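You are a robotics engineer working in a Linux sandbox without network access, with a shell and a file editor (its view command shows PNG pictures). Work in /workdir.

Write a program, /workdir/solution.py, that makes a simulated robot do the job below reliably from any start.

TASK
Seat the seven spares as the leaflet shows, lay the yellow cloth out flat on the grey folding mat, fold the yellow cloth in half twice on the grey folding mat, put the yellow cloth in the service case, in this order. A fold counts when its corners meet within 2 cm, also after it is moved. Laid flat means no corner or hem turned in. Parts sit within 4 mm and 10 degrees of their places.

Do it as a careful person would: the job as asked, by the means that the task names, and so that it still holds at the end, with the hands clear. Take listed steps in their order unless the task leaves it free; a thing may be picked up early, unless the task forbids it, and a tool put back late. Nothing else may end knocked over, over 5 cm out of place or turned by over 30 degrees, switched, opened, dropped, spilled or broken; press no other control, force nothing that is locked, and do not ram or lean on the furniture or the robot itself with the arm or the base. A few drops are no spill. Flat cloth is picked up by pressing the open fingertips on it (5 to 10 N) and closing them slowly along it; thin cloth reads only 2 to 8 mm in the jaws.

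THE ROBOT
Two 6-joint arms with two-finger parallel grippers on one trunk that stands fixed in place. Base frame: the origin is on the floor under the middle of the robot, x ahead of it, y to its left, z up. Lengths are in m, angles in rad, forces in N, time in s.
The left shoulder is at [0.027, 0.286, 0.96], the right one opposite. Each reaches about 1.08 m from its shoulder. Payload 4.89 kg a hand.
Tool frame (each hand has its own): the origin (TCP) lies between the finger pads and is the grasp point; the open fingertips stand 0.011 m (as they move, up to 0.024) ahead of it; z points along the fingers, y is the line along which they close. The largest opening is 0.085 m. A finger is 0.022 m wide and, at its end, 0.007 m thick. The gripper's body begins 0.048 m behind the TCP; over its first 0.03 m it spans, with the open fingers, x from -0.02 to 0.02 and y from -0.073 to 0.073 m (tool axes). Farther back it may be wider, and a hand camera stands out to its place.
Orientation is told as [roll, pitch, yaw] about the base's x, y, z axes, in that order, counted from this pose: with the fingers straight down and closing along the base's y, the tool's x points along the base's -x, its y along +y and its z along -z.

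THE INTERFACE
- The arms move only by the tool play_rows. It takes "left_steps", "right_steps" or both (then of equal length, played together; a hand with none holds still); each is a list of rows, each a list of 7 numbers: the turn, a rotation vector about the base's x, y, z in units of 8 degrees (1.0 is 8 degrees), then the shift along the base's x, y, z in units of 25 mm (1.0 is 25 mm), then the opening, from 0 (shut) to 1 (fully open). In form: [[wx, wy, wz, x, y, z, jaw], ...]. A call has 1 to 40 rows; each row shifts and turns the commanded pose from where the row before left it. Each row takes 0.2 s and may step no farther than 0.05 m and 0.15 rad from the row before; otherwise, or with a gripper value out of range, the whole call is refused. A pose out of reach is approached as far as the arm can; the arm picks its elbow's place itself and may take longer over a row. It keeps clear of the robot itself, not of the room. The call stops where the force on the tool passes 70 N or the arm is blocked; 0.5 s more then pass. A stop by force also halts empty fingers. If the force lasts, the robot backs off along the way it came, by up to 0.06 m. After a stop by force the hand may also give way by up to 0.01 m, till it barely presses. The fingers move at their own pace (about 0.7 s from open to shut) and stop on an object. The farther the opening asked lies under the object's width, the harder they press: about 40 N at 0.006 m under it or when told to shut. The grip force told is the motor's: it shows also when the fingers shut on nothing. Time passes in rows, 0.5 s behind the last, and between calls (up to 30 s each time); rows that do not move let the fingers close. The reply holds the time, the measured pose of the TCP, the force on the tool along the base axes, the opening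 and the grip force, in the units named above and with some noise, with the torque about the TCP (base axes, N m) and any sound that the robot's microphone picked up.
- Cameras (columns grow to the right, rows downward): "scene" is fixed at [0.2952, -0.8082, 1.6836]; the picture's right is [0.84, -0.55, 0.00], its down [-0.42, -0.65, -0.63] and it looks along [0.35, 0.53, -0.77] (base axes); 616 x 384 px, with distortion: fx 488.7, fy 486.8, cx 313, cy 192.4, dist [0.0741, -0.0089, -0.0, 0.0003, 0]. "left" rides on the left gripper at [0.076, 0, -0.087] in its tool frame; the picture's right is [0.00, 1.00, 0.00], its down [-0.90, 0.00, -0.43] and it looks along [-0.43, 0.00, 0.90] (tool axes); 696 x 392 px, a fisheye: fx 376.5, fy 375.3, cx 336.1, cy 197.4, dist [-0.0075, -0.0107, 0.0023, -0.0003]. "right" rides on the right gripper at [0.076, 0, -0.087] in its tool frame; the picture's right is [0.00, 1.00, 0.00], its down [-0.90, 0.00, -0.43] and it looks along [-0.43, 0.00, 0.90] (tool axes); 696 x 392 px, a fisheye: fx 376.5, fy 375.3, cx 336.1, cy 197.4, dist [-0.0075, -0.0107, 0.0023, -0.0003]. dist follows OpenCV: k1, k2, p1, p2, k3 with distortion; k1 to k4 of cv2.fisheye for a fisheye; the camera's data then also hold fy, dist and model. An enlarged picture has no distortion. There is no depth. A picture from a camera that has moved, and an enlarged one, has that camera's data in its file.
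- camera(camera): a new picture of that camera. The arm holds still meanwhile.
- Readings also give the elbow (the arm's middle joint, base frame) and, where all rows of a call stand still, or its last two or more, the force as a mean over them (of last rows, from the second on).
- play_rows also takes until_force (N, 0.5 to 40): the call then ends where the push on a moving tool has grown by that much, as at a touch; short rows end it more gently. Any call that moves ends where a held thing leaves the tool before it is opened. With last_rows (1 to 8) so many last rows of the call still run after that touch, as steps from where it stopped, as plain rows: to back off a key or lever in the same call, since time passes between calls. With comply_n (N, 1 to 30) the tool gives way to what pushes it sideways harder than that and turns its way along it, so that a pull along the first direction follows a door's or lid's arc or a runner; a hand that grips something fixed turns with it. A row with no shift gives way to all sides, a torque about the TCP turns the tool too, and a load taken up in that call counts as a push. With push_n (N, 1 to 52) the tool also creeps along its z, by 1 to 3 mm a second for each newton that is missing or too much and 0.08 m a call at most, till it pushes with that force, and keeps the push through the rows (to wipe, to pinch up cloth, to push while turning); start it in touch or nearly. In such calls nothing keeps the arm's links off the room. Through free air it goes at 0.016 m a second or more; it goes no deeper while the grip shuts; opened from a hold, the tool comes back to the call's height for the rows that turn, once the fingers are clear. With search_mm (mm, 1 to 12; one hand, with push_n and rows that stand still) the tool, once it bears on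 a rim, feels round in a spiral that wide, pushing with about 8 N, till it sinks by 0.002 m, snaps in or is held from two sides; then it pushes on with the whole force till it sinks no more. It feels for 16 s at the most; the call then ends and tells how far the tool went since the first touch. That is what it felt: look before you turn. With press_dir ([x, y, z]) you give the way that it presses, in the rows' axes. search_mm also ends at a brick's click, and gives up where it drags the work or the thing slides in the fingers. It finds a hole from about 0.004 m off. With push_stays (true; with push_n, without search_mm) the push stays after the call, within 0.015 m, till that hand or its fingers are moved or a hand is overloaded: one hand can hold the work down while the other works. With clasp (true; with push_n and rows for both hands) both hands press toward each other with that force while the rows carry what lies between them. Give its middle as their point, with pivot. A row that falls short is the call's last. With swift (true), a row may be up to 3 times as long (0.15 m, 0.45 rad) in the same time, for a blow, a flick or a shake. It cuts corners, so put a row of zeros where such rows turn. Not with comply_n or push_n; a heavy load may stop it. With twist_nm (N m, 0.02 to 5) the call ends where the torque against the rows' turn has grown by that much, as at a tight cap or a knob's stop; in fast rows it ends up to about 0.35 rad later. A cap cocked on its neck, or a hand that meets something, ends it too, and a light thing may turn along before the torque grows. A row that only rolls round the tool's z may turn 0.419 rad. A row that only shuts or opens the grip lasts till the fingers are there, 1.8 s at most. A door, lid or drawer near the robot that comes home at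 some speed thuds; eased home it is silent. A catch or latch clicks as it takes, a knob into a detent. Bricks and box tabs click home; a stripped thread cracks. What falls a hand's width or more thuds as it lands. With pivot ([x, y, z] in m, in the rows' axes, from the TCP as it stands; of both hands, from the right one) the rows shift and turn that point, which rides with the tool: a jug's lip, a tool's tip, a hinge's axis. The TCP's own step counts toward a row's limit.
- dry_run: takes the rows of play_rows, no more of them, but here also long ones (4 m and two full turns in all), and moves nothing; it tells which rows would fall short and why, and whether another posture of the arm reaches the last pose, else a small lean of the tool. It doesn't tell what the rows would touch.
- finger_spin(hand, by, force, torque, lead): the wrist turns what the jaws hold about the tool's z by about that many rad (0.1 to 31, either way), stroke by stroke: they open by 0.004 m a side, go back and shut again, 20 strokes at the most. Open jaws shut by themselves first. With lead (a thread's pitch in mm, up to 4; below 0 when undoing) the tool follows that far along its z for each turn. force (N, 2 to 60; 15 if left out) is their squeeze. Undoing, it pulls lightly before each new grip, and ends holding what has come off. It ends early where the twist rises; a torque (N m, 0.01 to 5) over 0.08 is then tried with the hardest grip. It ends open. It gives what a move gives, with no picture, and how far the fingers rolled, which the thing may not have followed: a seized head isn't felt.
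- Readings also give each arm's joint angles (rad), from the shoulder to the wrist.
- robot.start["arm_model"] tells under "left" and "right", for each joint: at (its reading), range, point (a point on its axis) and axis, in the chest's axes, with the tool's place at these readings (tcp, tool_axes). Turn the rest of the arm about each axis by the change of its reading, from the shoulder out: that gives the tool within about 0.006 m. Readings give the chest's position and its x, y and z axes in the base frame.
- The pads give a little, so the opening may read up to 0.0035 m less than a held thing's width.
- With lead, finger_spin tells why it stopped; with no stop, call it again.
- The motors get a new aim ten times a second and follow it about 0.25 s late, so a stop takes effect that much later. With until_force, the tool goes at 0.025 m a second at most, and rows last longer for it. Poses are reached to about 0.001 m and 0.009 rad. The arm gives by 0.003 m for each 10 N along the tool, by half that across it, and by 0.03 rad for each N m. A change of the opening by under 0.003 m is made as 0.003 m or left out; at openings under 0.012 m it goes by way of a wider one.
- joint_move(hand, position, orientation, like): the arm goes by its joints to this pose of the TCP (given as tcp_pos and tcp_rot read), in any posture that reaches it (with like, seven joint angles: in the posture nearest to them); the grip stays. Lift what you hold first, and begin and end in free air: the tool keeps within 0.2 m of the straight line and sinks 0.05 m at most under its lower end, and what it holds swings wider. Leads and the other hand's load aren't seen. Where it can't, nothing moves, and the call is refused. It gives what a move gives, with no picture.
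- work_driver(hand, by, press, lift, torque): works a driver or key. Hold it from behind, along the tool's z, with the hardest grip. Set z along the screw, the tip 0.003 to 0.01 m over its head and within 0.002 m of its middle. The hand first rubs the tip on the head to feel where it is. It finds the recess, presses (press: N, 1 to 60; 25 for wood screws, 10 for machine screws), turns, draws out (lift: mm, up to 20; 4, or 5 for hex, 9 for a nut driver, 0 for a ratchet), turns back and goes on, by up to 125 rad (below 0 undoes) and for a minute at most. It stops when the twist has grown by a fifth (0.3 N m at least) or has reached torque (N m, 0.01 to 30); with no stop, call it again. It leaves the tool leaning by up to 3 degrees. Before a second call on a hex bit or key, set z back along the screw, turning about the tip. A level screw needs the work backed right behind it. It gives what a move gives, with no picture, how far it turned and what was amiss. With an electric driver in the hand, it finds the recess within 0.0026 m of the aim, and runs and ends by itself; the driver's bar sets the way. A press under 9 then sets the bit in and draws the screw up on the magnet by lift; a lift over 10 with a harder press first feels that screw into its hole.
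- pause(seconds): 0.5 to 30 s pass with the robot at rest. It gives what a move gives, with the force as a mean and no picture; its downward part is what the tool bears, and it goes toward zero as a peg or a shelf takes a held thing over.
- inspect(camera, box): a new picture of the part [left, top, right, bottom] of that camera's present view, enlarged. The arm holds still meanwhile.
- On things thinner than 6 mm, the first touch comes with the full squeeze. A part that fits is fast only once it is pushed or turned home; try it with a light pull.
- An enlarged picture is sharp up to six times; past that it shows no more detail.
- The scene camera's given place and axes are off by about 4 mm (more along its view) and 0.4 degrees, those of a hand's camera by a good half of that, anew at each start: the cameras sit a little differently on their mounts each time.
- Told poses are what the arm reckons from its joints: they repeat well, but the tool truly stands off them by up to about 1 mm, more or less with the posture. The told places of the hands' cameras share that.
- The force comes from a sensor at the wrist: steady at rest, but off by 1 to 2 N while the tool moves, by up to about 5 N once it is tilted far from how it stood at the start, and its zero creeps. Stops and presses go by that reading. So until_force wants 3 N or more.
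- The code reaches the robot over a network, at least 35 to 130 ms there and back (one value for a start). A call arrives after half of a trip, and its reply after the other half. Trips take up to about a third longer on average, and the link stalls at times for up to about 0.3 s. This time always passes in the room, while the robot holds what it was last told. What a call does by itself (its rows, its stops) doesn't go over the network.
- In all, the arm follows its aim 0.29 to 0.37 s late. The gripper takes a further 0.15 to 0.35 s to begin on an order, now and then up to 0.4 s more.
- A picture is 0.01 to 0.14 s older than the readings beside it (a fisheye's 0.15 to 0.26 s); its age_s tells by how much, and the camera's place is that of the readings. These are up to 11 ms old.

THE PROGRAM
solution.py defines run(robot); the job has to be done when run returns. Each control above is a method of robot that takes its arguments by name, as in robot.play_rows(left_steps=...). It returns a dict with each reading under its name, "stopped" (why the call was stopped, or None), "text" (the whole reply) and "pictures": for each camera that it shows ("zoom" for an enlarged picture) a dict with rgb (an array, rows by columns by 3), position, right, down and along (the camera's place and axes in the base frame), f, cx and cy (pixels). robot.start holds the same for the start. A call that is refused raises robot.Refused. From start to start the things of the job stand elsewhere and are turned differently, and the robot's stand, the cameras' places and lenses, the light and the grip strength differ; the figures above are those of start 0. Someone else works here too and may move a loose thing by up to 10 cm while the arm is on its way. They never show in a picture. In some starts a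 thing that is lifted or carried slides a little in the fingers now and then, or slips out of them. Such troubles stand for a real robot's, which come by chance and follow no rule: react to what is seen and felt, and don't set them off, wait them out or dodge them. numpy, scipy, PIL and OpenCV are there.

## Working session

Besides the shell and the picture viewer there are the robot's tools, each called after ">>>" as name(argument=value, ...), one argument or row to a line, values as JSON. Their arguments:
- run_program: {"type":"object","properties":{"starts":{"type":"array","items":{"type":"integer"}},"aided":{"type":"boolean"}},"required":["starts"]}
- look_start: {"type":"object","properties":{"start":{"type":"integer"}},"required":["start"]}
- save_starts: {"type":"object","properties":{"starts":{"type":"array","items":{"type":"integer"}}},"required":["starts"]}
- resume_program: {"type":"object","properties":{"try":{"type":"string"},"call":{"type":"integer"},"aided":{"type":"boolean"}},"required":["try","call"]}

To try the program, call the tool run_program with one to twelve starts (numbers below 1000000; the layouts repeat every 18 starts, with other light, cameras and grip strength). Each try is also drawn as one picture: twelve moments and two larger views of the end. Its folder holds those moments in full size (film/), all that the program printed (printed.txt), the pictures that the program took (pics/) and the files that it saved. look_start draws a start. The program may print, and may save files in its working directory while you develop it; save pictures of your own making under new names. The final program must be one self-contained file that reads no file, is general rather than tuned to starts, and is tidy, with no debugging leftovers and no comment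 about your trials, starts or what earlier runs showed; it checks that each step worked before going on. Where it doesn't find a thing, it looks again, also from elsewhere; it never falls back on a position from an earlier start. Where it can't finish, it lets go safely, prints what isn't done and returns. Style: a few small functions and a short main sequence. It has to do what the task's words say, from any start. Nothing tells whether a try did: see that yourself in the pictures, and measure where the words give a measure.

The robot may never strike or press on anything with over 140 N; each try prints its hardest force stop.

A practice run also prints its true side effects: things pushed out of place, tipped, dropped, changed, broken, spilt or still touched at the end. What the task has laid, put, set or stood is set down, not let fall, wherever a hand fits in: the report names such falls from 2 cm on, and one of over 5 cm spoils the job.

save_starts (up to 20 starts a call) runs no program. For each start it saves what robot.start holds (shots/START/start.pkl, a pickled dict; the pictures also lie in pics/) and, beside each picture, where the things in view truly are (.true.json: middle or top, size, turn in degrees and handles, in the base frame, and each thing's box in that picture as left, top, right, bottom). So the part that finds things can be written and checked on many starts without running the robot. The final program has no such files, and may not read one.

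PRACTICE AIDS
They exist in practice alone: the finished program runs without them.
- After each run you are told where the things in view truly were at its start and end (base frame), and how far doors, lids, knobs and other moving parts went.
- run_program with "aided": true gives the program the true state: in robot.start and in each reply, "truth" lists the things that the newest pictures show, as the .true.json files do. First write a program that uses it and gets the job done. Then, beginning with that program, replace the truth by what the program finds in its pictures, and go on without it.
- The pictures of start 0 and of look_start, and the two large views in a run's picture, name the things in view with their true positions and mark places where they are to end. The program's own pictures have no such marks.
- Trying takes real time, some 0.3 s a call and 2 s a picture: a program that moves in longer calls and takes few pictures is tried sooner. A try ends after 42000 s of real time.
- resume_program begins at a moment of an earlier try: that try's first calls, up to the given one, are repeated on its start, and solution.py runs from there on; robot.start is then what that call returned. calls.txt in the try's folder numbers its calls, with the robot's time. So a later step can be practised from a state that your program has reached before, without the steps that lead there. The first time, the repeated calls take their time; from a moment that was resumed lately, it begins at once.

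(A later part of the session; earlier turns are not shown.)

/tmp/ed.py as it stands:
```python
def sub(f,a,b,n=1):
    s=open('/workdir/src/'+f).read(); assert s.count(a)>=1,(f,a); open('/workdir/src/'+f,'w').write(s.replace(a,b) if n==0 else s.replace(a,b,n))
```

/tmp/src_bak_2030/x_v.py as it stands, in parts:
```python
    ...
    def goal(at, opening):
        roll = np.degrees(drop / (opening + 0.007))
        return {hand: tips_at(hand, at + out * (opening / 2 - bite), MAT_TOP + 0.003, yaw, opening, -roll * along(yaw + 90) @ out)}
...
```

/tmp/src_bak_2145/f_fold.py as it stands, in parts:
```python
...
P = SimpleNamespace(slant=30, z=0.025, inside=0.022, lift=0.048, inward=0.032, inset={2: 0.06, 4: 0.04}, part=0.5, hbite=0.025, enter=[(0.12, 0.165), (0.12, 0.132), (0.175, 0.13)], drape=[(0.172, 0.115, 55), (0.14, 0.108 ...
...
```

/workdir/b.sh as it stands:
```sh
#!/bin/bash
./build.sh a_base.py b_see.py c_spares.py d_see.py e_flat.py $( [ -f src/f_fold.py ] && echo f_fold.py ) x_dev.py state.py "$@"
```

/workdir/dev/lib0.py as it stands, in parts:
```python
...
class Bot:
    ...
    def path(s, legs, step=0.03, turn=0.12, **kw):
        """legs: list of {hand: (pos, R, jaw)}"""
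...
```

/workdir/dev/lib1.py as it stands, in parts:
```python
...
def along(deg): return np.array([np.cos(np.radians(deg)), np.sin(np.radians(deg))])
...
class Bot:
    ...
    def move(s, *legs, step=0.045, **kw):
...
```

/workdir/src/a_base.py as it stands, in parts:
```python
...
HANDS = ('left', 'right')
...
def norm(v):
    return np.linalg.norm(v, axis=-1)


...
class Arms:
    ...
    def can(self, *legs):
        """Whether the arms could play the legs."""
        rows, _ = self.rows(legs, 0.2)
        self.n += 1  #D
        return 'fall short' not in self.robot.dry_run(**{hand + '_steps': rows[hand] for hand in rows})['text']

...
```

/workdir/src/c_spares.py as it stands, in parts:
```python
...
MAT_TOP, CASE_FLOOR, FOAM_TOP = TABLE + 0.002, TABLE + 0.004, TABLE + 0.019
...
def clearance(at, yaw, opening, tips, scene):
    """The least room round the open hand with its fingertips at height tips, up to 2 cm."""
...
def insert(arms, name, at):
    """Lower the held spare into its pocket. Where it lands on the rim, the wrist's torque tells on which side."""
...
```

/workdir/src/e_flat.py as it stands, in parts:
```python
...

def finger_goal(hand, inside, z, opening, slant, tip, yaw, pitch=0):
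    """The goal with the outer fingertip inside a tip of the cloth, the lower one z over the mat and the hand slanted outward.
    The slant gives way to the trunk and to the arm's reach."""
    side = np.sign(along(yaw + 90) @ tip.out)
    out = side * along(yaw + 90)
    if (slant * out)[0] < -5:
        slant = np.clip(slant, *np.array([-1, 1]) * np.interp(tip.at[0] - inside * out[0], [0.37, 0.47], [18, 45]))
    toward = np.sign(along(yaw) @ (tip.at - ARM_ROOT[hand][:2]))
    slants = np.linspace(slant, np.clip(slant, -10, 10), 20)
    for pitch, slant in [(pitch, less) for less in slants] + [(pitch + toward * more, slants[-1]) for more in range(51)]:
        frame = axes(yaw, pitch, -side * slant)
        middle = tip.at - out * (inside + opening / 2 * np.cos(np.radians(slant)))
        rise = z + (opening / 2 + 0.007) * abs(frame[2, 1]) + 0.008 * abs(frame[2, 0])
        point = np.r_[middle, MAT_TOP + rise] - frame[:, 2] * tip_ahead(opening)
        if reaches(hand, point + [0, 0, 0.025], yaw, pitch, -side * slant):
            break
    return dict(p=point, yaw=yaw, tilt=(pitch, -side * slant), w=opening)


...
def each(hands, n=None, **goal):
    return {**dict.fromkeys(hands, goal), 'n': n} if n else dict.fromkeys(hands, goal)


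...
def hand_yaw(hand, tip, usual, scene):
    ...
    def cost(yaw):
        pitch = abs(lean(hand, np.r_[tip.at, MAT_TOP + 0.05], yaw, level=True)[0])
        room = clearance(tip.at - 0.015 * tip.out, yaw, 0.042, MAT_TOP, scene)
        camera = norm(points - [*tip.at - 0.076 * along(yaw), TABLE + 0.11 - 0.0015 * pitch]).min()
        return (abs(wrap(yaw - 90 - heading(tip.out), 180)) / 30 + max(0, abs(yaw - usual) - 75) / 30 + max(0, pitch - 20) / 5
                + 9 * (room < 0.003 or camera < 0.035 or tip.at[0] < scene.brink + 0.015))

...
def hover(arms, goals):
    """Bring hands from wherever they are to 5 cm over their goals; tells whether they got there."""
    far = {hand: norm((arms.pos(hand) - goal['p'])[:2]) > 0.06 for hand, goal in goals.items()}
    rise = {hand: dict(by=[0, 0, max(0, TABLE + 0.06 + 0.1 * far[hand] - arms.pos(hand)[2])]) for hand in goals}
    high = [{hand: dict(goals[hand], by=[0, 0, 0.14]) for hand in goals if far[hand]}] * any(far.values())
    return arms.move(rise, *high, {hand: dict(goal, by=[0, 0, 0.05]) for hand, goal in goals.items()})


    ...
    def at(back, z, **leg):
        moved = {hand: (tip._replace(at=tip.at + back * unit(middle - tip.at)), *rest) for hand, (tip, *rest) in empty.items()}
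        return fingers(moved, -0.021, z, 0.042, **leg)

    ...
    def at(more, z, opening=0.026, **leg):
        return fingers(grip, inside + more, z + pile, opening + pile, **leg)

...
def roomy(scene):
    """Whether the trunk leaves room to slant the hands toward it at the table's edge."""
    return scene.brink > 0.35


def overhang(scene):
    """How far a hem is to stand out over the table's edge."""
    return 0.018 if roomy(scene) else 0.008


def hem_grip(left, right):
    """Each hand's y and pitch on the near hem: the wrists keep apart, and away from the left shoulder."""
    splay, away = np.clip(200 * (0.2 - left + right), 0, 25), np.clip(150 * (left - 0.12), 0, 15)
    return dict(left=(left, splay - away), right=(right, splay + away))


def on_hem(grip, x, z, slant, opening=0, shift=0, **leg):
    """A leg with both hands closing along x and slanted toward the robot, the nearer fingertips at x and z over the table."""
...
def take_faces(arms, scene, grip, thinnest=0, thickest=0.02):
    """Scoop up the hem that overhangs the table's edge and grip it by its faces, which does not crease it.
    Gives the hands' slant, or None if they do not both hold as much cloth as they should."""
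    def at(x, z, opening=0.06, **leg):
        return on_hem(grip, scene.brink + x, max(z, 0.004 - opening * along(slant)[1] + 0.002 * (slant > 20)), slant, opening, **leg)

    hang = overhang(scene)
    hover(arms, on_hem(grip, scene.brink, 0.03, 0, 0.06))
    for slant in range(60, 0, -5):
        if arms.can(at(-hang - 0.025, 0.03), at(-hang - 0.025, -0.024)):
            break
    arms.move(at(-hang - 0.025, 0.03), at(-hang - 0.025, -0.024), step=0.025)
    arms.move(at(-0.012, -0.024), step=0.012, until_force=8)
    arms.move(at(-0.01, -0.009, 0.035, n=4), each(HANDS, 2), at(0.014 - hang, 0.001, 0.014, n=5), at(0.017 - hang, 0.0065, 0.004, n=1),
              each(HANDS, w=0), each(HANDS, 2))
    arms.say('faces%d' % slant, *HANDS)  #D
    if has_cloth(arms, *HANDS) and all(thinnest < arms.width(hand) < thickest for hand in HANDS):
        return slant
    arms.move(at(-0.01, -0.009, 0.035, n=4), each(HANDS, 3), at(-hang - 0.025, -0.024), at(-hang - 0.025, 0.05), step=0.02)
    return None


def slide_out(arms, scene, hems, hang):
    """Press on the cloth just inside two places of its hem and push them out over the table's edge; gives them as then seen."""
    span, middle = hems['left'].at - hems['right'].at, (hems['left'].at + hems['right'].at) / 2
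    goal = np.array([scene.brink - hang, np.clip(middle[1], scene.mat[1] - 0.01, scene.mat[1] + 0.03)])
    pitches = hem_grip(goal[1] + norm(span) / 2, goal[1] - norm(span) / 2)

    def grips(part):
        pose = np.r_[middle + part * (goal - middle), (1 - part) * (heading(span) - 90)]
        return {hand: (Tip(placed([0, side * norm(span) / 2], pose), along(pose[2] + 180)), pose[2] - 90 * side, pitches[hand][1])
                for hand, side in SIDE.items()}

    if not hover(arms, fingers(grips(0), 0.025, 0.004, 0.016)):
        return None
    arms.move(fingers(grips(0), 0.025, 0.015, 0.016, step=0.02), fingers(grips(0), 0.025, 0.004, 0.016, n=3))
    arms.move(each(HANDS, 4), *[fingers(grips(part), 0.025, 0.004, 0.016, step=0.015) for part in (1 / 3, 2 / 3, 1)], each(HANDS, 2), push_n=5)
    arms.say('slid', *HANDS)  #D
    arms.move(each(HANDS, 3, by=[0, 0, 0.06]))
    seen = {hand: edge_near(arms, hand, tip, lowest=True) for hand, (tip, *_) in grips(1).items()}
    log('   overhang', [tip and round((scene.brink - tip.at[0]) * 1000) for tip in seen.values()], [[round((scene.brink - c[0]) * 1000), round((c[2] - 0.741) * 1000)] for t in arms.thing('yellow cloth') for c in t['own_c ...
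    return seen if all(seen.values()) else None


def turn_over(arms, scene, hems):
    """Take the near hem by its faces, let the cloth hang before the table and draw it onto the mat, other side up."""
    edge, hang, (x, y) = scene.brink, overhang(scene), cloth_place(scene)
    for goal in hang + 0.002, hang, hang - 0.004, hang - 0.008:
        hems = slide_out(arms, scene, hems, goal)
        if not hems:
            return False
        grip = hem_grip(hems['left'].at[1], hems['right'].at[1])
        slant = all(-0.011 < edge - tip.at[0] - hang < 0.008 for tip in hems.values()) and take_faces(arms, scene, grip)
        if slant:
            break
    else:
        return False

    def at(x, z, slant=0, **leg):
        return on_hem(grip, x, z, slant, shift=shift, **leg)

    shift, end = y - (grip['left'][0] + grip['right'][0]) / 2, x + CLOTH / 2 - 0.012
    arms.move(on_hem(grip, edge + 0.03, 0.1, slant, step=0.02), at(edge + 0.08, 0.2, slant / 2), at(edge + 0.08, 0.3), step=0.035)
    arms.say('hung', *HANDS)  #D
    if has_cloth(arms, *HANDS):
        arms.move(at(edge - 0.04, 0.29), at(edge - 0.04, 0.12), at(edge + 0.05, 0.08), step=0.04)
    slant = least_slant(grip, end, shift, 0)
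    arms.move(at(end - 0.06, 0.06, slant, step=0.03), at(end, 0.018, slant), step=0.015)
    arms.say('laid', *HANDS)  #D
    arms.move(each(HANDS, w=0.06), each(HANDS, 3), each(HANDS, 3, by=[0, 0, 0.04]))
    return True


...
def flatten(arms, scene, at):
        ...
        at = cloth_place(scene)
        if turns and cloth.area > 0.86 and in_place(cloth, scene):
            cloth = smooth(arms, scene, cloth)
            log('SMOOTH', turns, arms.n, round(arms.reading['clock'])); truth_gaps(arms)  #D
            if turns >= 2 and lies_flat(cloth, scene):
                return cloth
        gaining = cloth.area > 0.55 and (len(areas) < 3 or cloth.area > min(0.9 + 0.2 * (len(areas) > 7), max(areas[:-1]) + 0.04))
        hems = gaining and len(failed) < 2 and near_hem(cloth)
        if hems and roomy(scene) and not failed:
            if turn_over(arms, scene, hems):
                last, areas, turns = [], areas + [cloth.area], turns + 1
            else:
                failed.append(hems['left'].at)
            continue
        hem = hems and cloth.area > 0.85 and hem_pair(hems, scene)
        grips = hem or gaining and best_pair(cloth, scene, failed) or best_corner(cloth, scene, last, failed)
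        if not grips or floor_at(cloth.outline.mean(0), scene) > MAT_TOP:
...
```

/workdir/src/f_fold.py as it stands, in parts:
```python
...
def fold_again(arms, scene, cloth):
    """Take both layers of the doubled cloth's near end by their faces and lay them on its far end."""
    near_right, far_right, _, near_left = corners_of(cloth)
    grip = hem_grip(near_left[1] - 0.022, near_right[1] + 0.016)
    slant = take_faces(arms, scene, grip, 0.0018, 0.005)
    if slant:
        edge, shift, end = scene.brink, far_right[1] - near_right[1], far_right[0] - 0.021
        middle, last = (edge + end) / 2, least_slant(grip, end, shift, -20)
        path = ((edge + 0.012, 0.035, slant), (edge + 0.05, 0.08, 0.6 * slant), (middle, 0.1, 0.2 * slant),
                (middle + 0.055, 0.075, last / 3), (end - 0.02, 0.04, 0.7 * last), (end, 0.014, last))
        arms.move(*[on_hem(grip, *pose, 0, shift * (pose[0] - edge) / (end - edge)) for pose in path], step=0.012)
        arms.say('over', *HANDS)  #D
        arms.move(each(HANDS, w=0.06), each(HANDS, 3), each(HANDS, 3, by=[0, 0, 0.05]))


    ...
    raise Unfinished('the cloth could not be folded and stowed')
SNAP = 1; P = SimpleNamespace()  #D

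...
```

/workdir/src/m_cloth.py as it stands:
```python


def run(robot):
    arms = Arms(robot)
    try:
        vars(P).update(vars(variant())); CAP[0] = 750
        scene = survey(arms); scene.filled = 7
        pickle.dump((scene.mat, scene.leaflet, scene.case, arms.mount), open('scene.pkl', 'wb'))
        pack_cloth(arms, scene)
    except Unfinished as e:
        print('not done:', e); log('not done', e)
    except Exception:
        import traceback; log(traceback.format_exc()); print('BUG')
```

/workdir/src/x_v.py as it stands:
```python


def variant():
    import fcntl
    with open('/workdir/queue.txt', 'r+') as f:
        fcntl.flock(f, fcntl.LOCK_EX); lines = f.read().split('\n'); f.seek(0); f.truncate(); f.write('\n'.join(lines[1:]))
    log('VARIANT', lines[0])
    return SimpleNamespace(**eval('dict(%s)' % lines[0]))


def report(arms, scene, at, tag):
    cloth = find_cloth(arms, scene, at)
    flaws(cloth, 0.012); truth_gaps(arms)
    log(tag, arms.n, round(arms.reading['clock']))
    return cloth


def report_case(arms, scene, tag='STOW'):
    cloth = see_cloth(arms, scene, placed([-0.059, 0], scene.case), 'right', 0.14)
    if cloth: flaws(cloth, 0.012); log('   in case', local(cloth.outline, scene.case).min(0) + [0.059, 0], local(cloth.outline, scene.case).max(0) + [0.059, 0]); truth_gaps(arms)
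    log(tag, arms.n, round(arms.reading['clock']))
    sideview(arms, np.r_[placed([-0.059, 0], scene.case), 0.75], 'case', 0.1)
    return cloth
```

```bash
cd /workdir && grep -h SHORT runs/144_start125/log.txt runs/144_start161/log.txt runs/147_start179/log.txt | cut -c1-400 | head -20; echo; grep -c SHORT runs/147_start*/log.txt; grep -h -A12 'span before' runs/144_start161/log.txt | cut -c1-200 | head -60
```

```text
  SHORT 315 right [ 0.6195  0.0291  0.8176 44.5162  0.2865 -0.5157  0.0189] [0.6183 0.0283 0.8059] [44.5168  0.2292 -0.5157] ["right joints allow a turn about the tool's z of: [3.316, -2.618]", 'stopped in row 3 (right hand): the held thing left the tool; the commanded pose is now the measured one']
  SHORT 371 right [  0.3779   0.0202   0.8174 -44.2326  -0.1146   0.1146   0.019 ] [0.3774 0.0202 0.8073] [-44.2326  -0.1146   0.1146] ["right joints allow a turn about the tool's z of: [1.571, -4.538]", 'stopped in row 3 (right hand): the held thing left the tool; the commanded pose is now the measured one']
  SHORT 213 right [ 0.6248  0.0058  0.8177 28.8765  0.2865 -0.1146  0.0181] [0.6245 0.0055 0.8074] [28.8771  0.1719  0.    ] ["right joints allow a turn about the tool's z of: [2.967, -2.967]", 'stopped in row 3 (right hand): the held thing left the tool; the commanded pose is now the measured one']
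  SHORT 86 right [ 0.5929 -0.2116  0.8847  0.     -0.     -0.2292  0.0331] [ 0.5919 -0.2115  0.8757] [ 0.     -0.     -0.2292] ["right joints allow a turn about the tool's z of: [2.793, -3.142]"]
  SHORT 417 right [ 0.5424  0.0517  0.8073  2.0056 -0.1146 -0.1146  0.078 ] [0.542  0.0511 0.7962] [ 1.891  -0.1146 -0.1146] ["right joints allow a turn about the tool's z of: [2.443, -3.491]", 'stopped in row 3 (right hand): the held thing left the tool; the commanded pose is now the measured one']
  SHORT 560 left [  0.5926   0.2719   0.8146 104.6794  -0.2292   0.       0.0487] [0.5928 0.2718 0.8027] [104.6796  -0.1146  -0.1146] ["left joints allow a turn about the tool's z of: [4.887, -1.047]", 'stopped in row 3 (left hand): the held thing left the tool; the commanded pose is now the measured one']

runs/147_start162/log.txt:0
runs/147_start163/log.txt:2
runs/147_start164/log.txt:1
runs/147_start165/log.txt:1
runs/147_start168/log.txt:1
runs/147_start170/log.txt:4
runs/147_start172/log.txt:0
runs/147_start173/log.txt:1
runs/147_start174/log.txt:2
runs/147_start175/log.txt:8
runs/147_start176/log.txt:0
runs/147_start179/log.txt:3
   span before 0.237
 92  152s( 287) taut     left  p=[0.3697 0.2711 1.0795] a=[-90.   0.   0.] w=0.0029 F=[-0.2 -2.2  0. ] g=38 T=[-0.14 -0.04  0.04]
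 92  152s( 287) taut     right p=[0.3705 0.0139 1.0804] a=[90.  0. -0.] w=0.0029 F=[-0.1  2.3  0.2] g=37 T=[ 0.07 -0.03  0.03]
   span 0.252
 95  160s( 332) laid     left  p=[0.6253 0.2678 0.7802] a=[-45.  -0.  -0.] w=0.0029 F=[ 0.  -2.3 -0.2] g=38 T=[-0.08 -0.01 -0.05]
 95  160s( 332) laid     right p=[0.6241 0.0163 0.7803] a=[45.  0.  0.] w=0.0026 F=[-0.9  2.5  0. ] g=38 T=[ 0.01 -0.08  0.09]
   cloth 101 left area 0.60 0.59 [[0.637, 0.223, 0.763], [0.462, 0.214, 0.752], [0.532, -0.046, 0.741], [0.575, 0.059, 0.744]]
   pair 3.6 [0.4626 0.2125] [ 0.5286 -0.0451] {'left': (np.float64(-129.02563887726), np.float64(0.0)), 'right': (np.float64(100.5564609895871), np.float64(1.5))}
   edge left [1.6]
   edge right [-2.]
   LANDED HIGH
   case 0.54 [ 0.4674 -0.15    0.0543]
   cloth 117 left area 0.60 0.59 [[0.637, 0.223, 0.763], [0.462, 0.214, 0.752], [0.532, -0.046, 0.741], [0.575, 0.059, 0.744]]
--
   span before 0.221
128  219s( 445) taut     left  p=[0.3702 0.2625 1.0801] a=[-90.   0.   0.] w=0.0035 F=[ 0.1 -2.7 -0.3] g=38 T=[-0.01  0.05  0.02]
128  219s( 445) taut     right p=[0.3711 0.0224 1.081 ] a=[90. -0.  0.] w=0.0026 F=[ 0.2  2.7 -0.2] g=37 T=[ 0.01  0.   -0.04]
   span 0.235
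131  227s( 480) laid     left  p=[0.6173 0.259  0.7801] a=[-45.  -0.   0.] w=0.0035 F=[-0.4 -4.6 -0.3] g=37 T=[-0.08 -0.03 -0.13]
131  227s( 480) laid     right p=[0.6181 0.0258 0.7806] a=[45.  0.  0.] w=0.0026 F=[-0.8  4.7 -0.1] g=38 T=[ 0.04 -0.1   0.14]
   cloth 137 left area 0.61 0.59 [[0.632, 0.235, 0.75], [0.455, 0.227, 0.752], [0.515, -0.017, 0.743], [0.565, 0.079, 0.744]]
   pair 4.2 [0.4555 0.2251] [ 0.5149 -0.0169] {'left': (np.float64(-119.97279006720674), np.float64(0.0)), 'right': (np.float64(161.20967428388138), np.float64(0.5))}
   edge left [1.2]
   edge right [-0.8]
145  254s( 524) shut     left  p=[0.4784 0.2106 0.7668] a=[-120.   -0.    3.] w=0.0026 F=[-2.6 -0.8 17.3] g=37 T=[-0.14  0.03 -0.03]
145  254s( 524) shut     right p=[0.5256 0.0105 0.7677] a=[161.  -0.  -3.] w=0.0019 F=[1.9 0.2 6.9] g=37 T=[ 0.14 -0.01  0.  ]
146  256s( 530) pinch    left  p=[0.4781 0.2106 0.7848] a=[-120.   -0.    3.] w=0.0026 F=[-0.1  0.2 -0.6] g=38 T=[-0.04 -0.02  0.  ]
--
   span before 0.206
148  260s( 549) taut     left  p=[0.3711 0.2482 1.0804] a=[-90.  -0.   0.] w=0.0029 F=[ 0.  -1.7  0. ] g=37 T=[-0.14  0.01 -0.04]
148  260s( 549) taut     right p=[0.3702 0.036  1.0793] a=[90.  0.  0.] w=0.0019 F=[ 0.4  2.  -0.3] g=38 T=[0.06 0.03 0.07]
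   span 0.207
151  268s( 579) laid     left  p=[0.6033 0.2456 0.7808] a=[-45.   0.  -0.] w=0.0029 F=[-0.2 -0.5 -0.1] g=38 T=[-0.05 -0.02 -0.05]
151  268s( 579) laid     right p=[0.603  0.0384 0.78  ] a=[45.  0.  0.] w=0.0019 F=[-0.1  0.6 -0.1] g=38 T=[-0.01 -0.02  0.04]
   cloth 157 left area 0.96 0.94 [[0.36, 0.261, 0.753], [0.621, 0.255, 0.748], [0.632, 0.039, 0.758], [0.383, -0.013, 0.743]]
   edge left [-4.4]
   edge right [-3.6]
165  293s( 614) shut     left  p=[0.3848 0.2389 0.7687] a=[-85.  -0.   3.] w=0.0026 F=[ 1.2 -0.3  2.2] g=37 T=[0.01 0.07 0.02]
165  293s( 614) shut     right p=[0.4057 0.013  0.7678] a=[95. -0. -3.] w=0.0026 F=[-0.1  0.3  2.1] g=38 T=[ 0.03 -0.02  0.01]
166  294s( 619) pinch    left  p=[0.3844 0.239  0.7858] a=[-85.  -0.   3.] w=0.0026 F=[-0.2  0.2 -0.6] g=37 T=[-0.05 -0.07  0.01]
166  294s( 619) pinch    right p=[0.4066 0.0129 0.7847] a=[95.  0. -3.] w=0.0026 F=[ 0.2 -0.1 -0.6] g=38 T=[ 0.02 -0.01  0.  ]
   span before 0.227
168  299s( 632) taut     left  p=[0.3711 0.2601 1.0801] a=[-90.   0.   0.] w=0.0026 F=[-0.2 -2.2 -0.2] g=38 T=[-0.05 -0.05  0.04]
168  299s( 632) taut     right p=[0.3702 0.0245 1.0809] a=[90.  0.  0.] w=0.0026 F=[0.8 2.3 0. ] g=38 T=[0.05 0.06 0.02]
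   span 0.231
172  309s( 662) laid     left  p=[0.6185 0.2577 0.8372] a=[-90.  -0.   0.] w=0.0851 F=[-0.3  0.  -0.1] g=0 T=[-0.01 -0.04  0.  ]
172  309s( 662) laid     right p=[0.619  0.0275 0.8366] a=[90.  0. -0.] w=0.0851 F=[ 0.   0.5 -0.4] g=0 T=[-0.06 -0.01 -0.01]
   cloth 176 left area 0.97 0.95 [[0.626, 0.284, 0.756], [0.372, 0.262, 0.758], [0.364, 0.009, 0.743], [0.619, 0.009, 0.755]]
   flaws [([0.359, 0.275], 136, 33), ([0.625, 0.2], 0, 15), ([0.626, 0.133], 0, 15), ([0.627, 0.007], -44, 21), ([0.363, 0.0], -134, 21), ([0.626, 0.079], 0, 14)] sides [0.2638 0.273  0.2659 0.275 ] d
   visit right [0.3632 0.0002] -134 21 -44 0.0
   visit right [0.6271 0.0073] -44 21 31 0.5
   visit right [0.6262 0.0794] 0 14 90 0.0
   visit left [0.6252 0.2   ] 0 15 -90 0.5
   visit left [0.6258 0.1334] 0 15 -90 0.0
--
   span before 0.228
235  467s( 914) taut     left  p=[0.3712 0.258  1.0799] a=[-90.  -0.   0.] w=0.0026 F=[-0.2 -2.2 -0.1] g=33 T=[-0.1  -0.05  0.04]
235  467s( 914) taut     right p=[0.3708 0.0269 1.0807] a=[90.  0. -0.] w=0.0019 F=[ 0.3  2.5 -0.4] g=33 T=[ 0.04 -0.03 -0.01]
   span 0.226
239  477s( 947) laid     left  p=[0.6187 0.2554 0.8364] a=[-90.  -0.   0.] w=0.0848 F=[-0.4  0.   0.1] g=0 T=[-0.01 -0.07  0.01]
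```

```bash
cd /workdir && cat > /tmp/e2.py <<'EOF'
import sys; sys.path.insert(0,'/tmp')
from ed import sub
E='e_flat.py'; F='f_fold.py'
sub(E, '''    return 0.018 if roomy(scene) else 0.008
''', '''    return 0.018 if roomy(scene) else P.hang
''')
sub(E, 'def hem_grip(left, right):', 'def hem_grip(left, right, scene):')
sub(E, '''np.clip(150 * (left - 0.12), 0, 15)
''', '''np.clip(150 * (left - 0.12), 0, 15)
    if not roomy(scene):
        splay = 135 * (0.2 - left + right)
        away = splay + 230 * (left - 0.14)
''')
sub(E, 'hem_grip(goal[1] + norm(span) / 2, goal[1] - norm(span) / 2)', 'hem_grip(goal[1] + norm(span) / 2, goal[1] - norm(span) / 2, scene)')
sub(E, "hem_grip(hems['left'].at[1], hems['right'].at[1])", "hem_grip(hems['left'].at[1], hems['right'].at[1], scene)")
sub(F, "near_right[1] + 0.016)", "near_right[1] + 0.016, scene)")
sub(E, '''    def at(x, z, opening=0.06, **leg):
        return on_hem(grip, scene.brink + x, max(z, 0.004 - opening * along(slant)[1] + 0.002 * (slant > 20)), slant, opening, **leg)

    hang = overhang(scene)
    hover(arms, on_hem(grip, scene.brink, 0.03, 0, 0.06))
    for slant in range(60, 0, -5):
        if arms.can(at(-hang - 0.025, 0.03), at(-hang - 0.025, -0.024)):
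            break
    arms.move(at(-hang - 0.025, 0.03), at(-hang - 0.025, -0.024), step=0.025)
    arms.move(at(-0.012, -0.024), step=0.012, until_force=8)
    arms.move(at(-0.01, -0.009, 0.035, n=4), each(HANDS, 2),''', '''    def at(x, z, opening=0.06, less=0, **leg):
        return on_hem(grip, scene.brink + x, max(z, 0.006 - opening * along(slant - less)[1]), slant - less, opening, **leg)

    def before(z):
        return at(-hang - 0.025, z, less=0 if roomy(scene) else 7)

    hang = overhang(scene)
    hover(arms, on_hem(grip, scene.brink, 0.03, 0, 0.06))
    for slant in range(60, 0, -5):
        if arms.can(before(0.03), before(-0.024), at(-0.012, -0.024)):
            break
    arms.move(before(0.03), before(-0.024), step=0.025)
    arms.move(at(P.x0, -0.024), step=0.012, until_force=8)
    arms.move(at(P.x1, P.z1, 0.035, n=4), each(HANDS, 2),''')
sub(E, 'each(HANDS, 3), at(-hang - 0.025, -0.024), at(-hang - 0.025, 0.05), step=0.02)', 'each(HANDS, 3), before(-0.024), before(0.05), step=0.02)')
sub(E, 'if hems and roomy(scene) and not failed:', 'if hems and not failed:')
sub(E, '''        room = clearance(tip.at - 0.015 * tip.out, yaw, 0.042, MAT_TOP, scene)''', '''        room = clearance(tip.at - 0.015 * outward(tip, yaw), yaw, 0.042, MAT_TOP, scene)''')
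sub(E, '''def finger_goal(''', '''def outward(tip, yaw):
    """The way along the line of the fingers that leads out of the cloth at a tip."""
    return np.sign(along(yaw + 90) @ tip.out) * along(yaw + 90)


def finger_goal(''')
sub(E, '''    side = np.sign(along(yaw + 90) @ tip.out)
    out = side * along(yaw + 90)
''', '''    out = outward(tip, yaw)
    side = out @ along(yaw + 90)
''')
sub(F, 'P = SimpleNamespace()', 'P = SimpleNamespace(hang=0.018, x0=-0.012, x1=-0.01, z1=-0.009)')
EOF
python3 /tmp/e2.py && sed -i 's/CAP\[0\] = 750/CAP[0] = 650/' src/m_cloth.py && ./b.sh x_v.py m_cloth.py && printf 'v=0\nx1=-0.013, z1=-0.005\nhang=0.014, x0=-0.009, x1=-0.009, z1=-0.005\n%.0s' 1 2 3 4 > queue.txt; cat queue.txt | head -4
```

```text
1766 solution.py
v=0
x1=-0.013, z1=-0.005
hang=0.014, x0=-0.009, x1=-0.009, z1=-0.005
v=0
```

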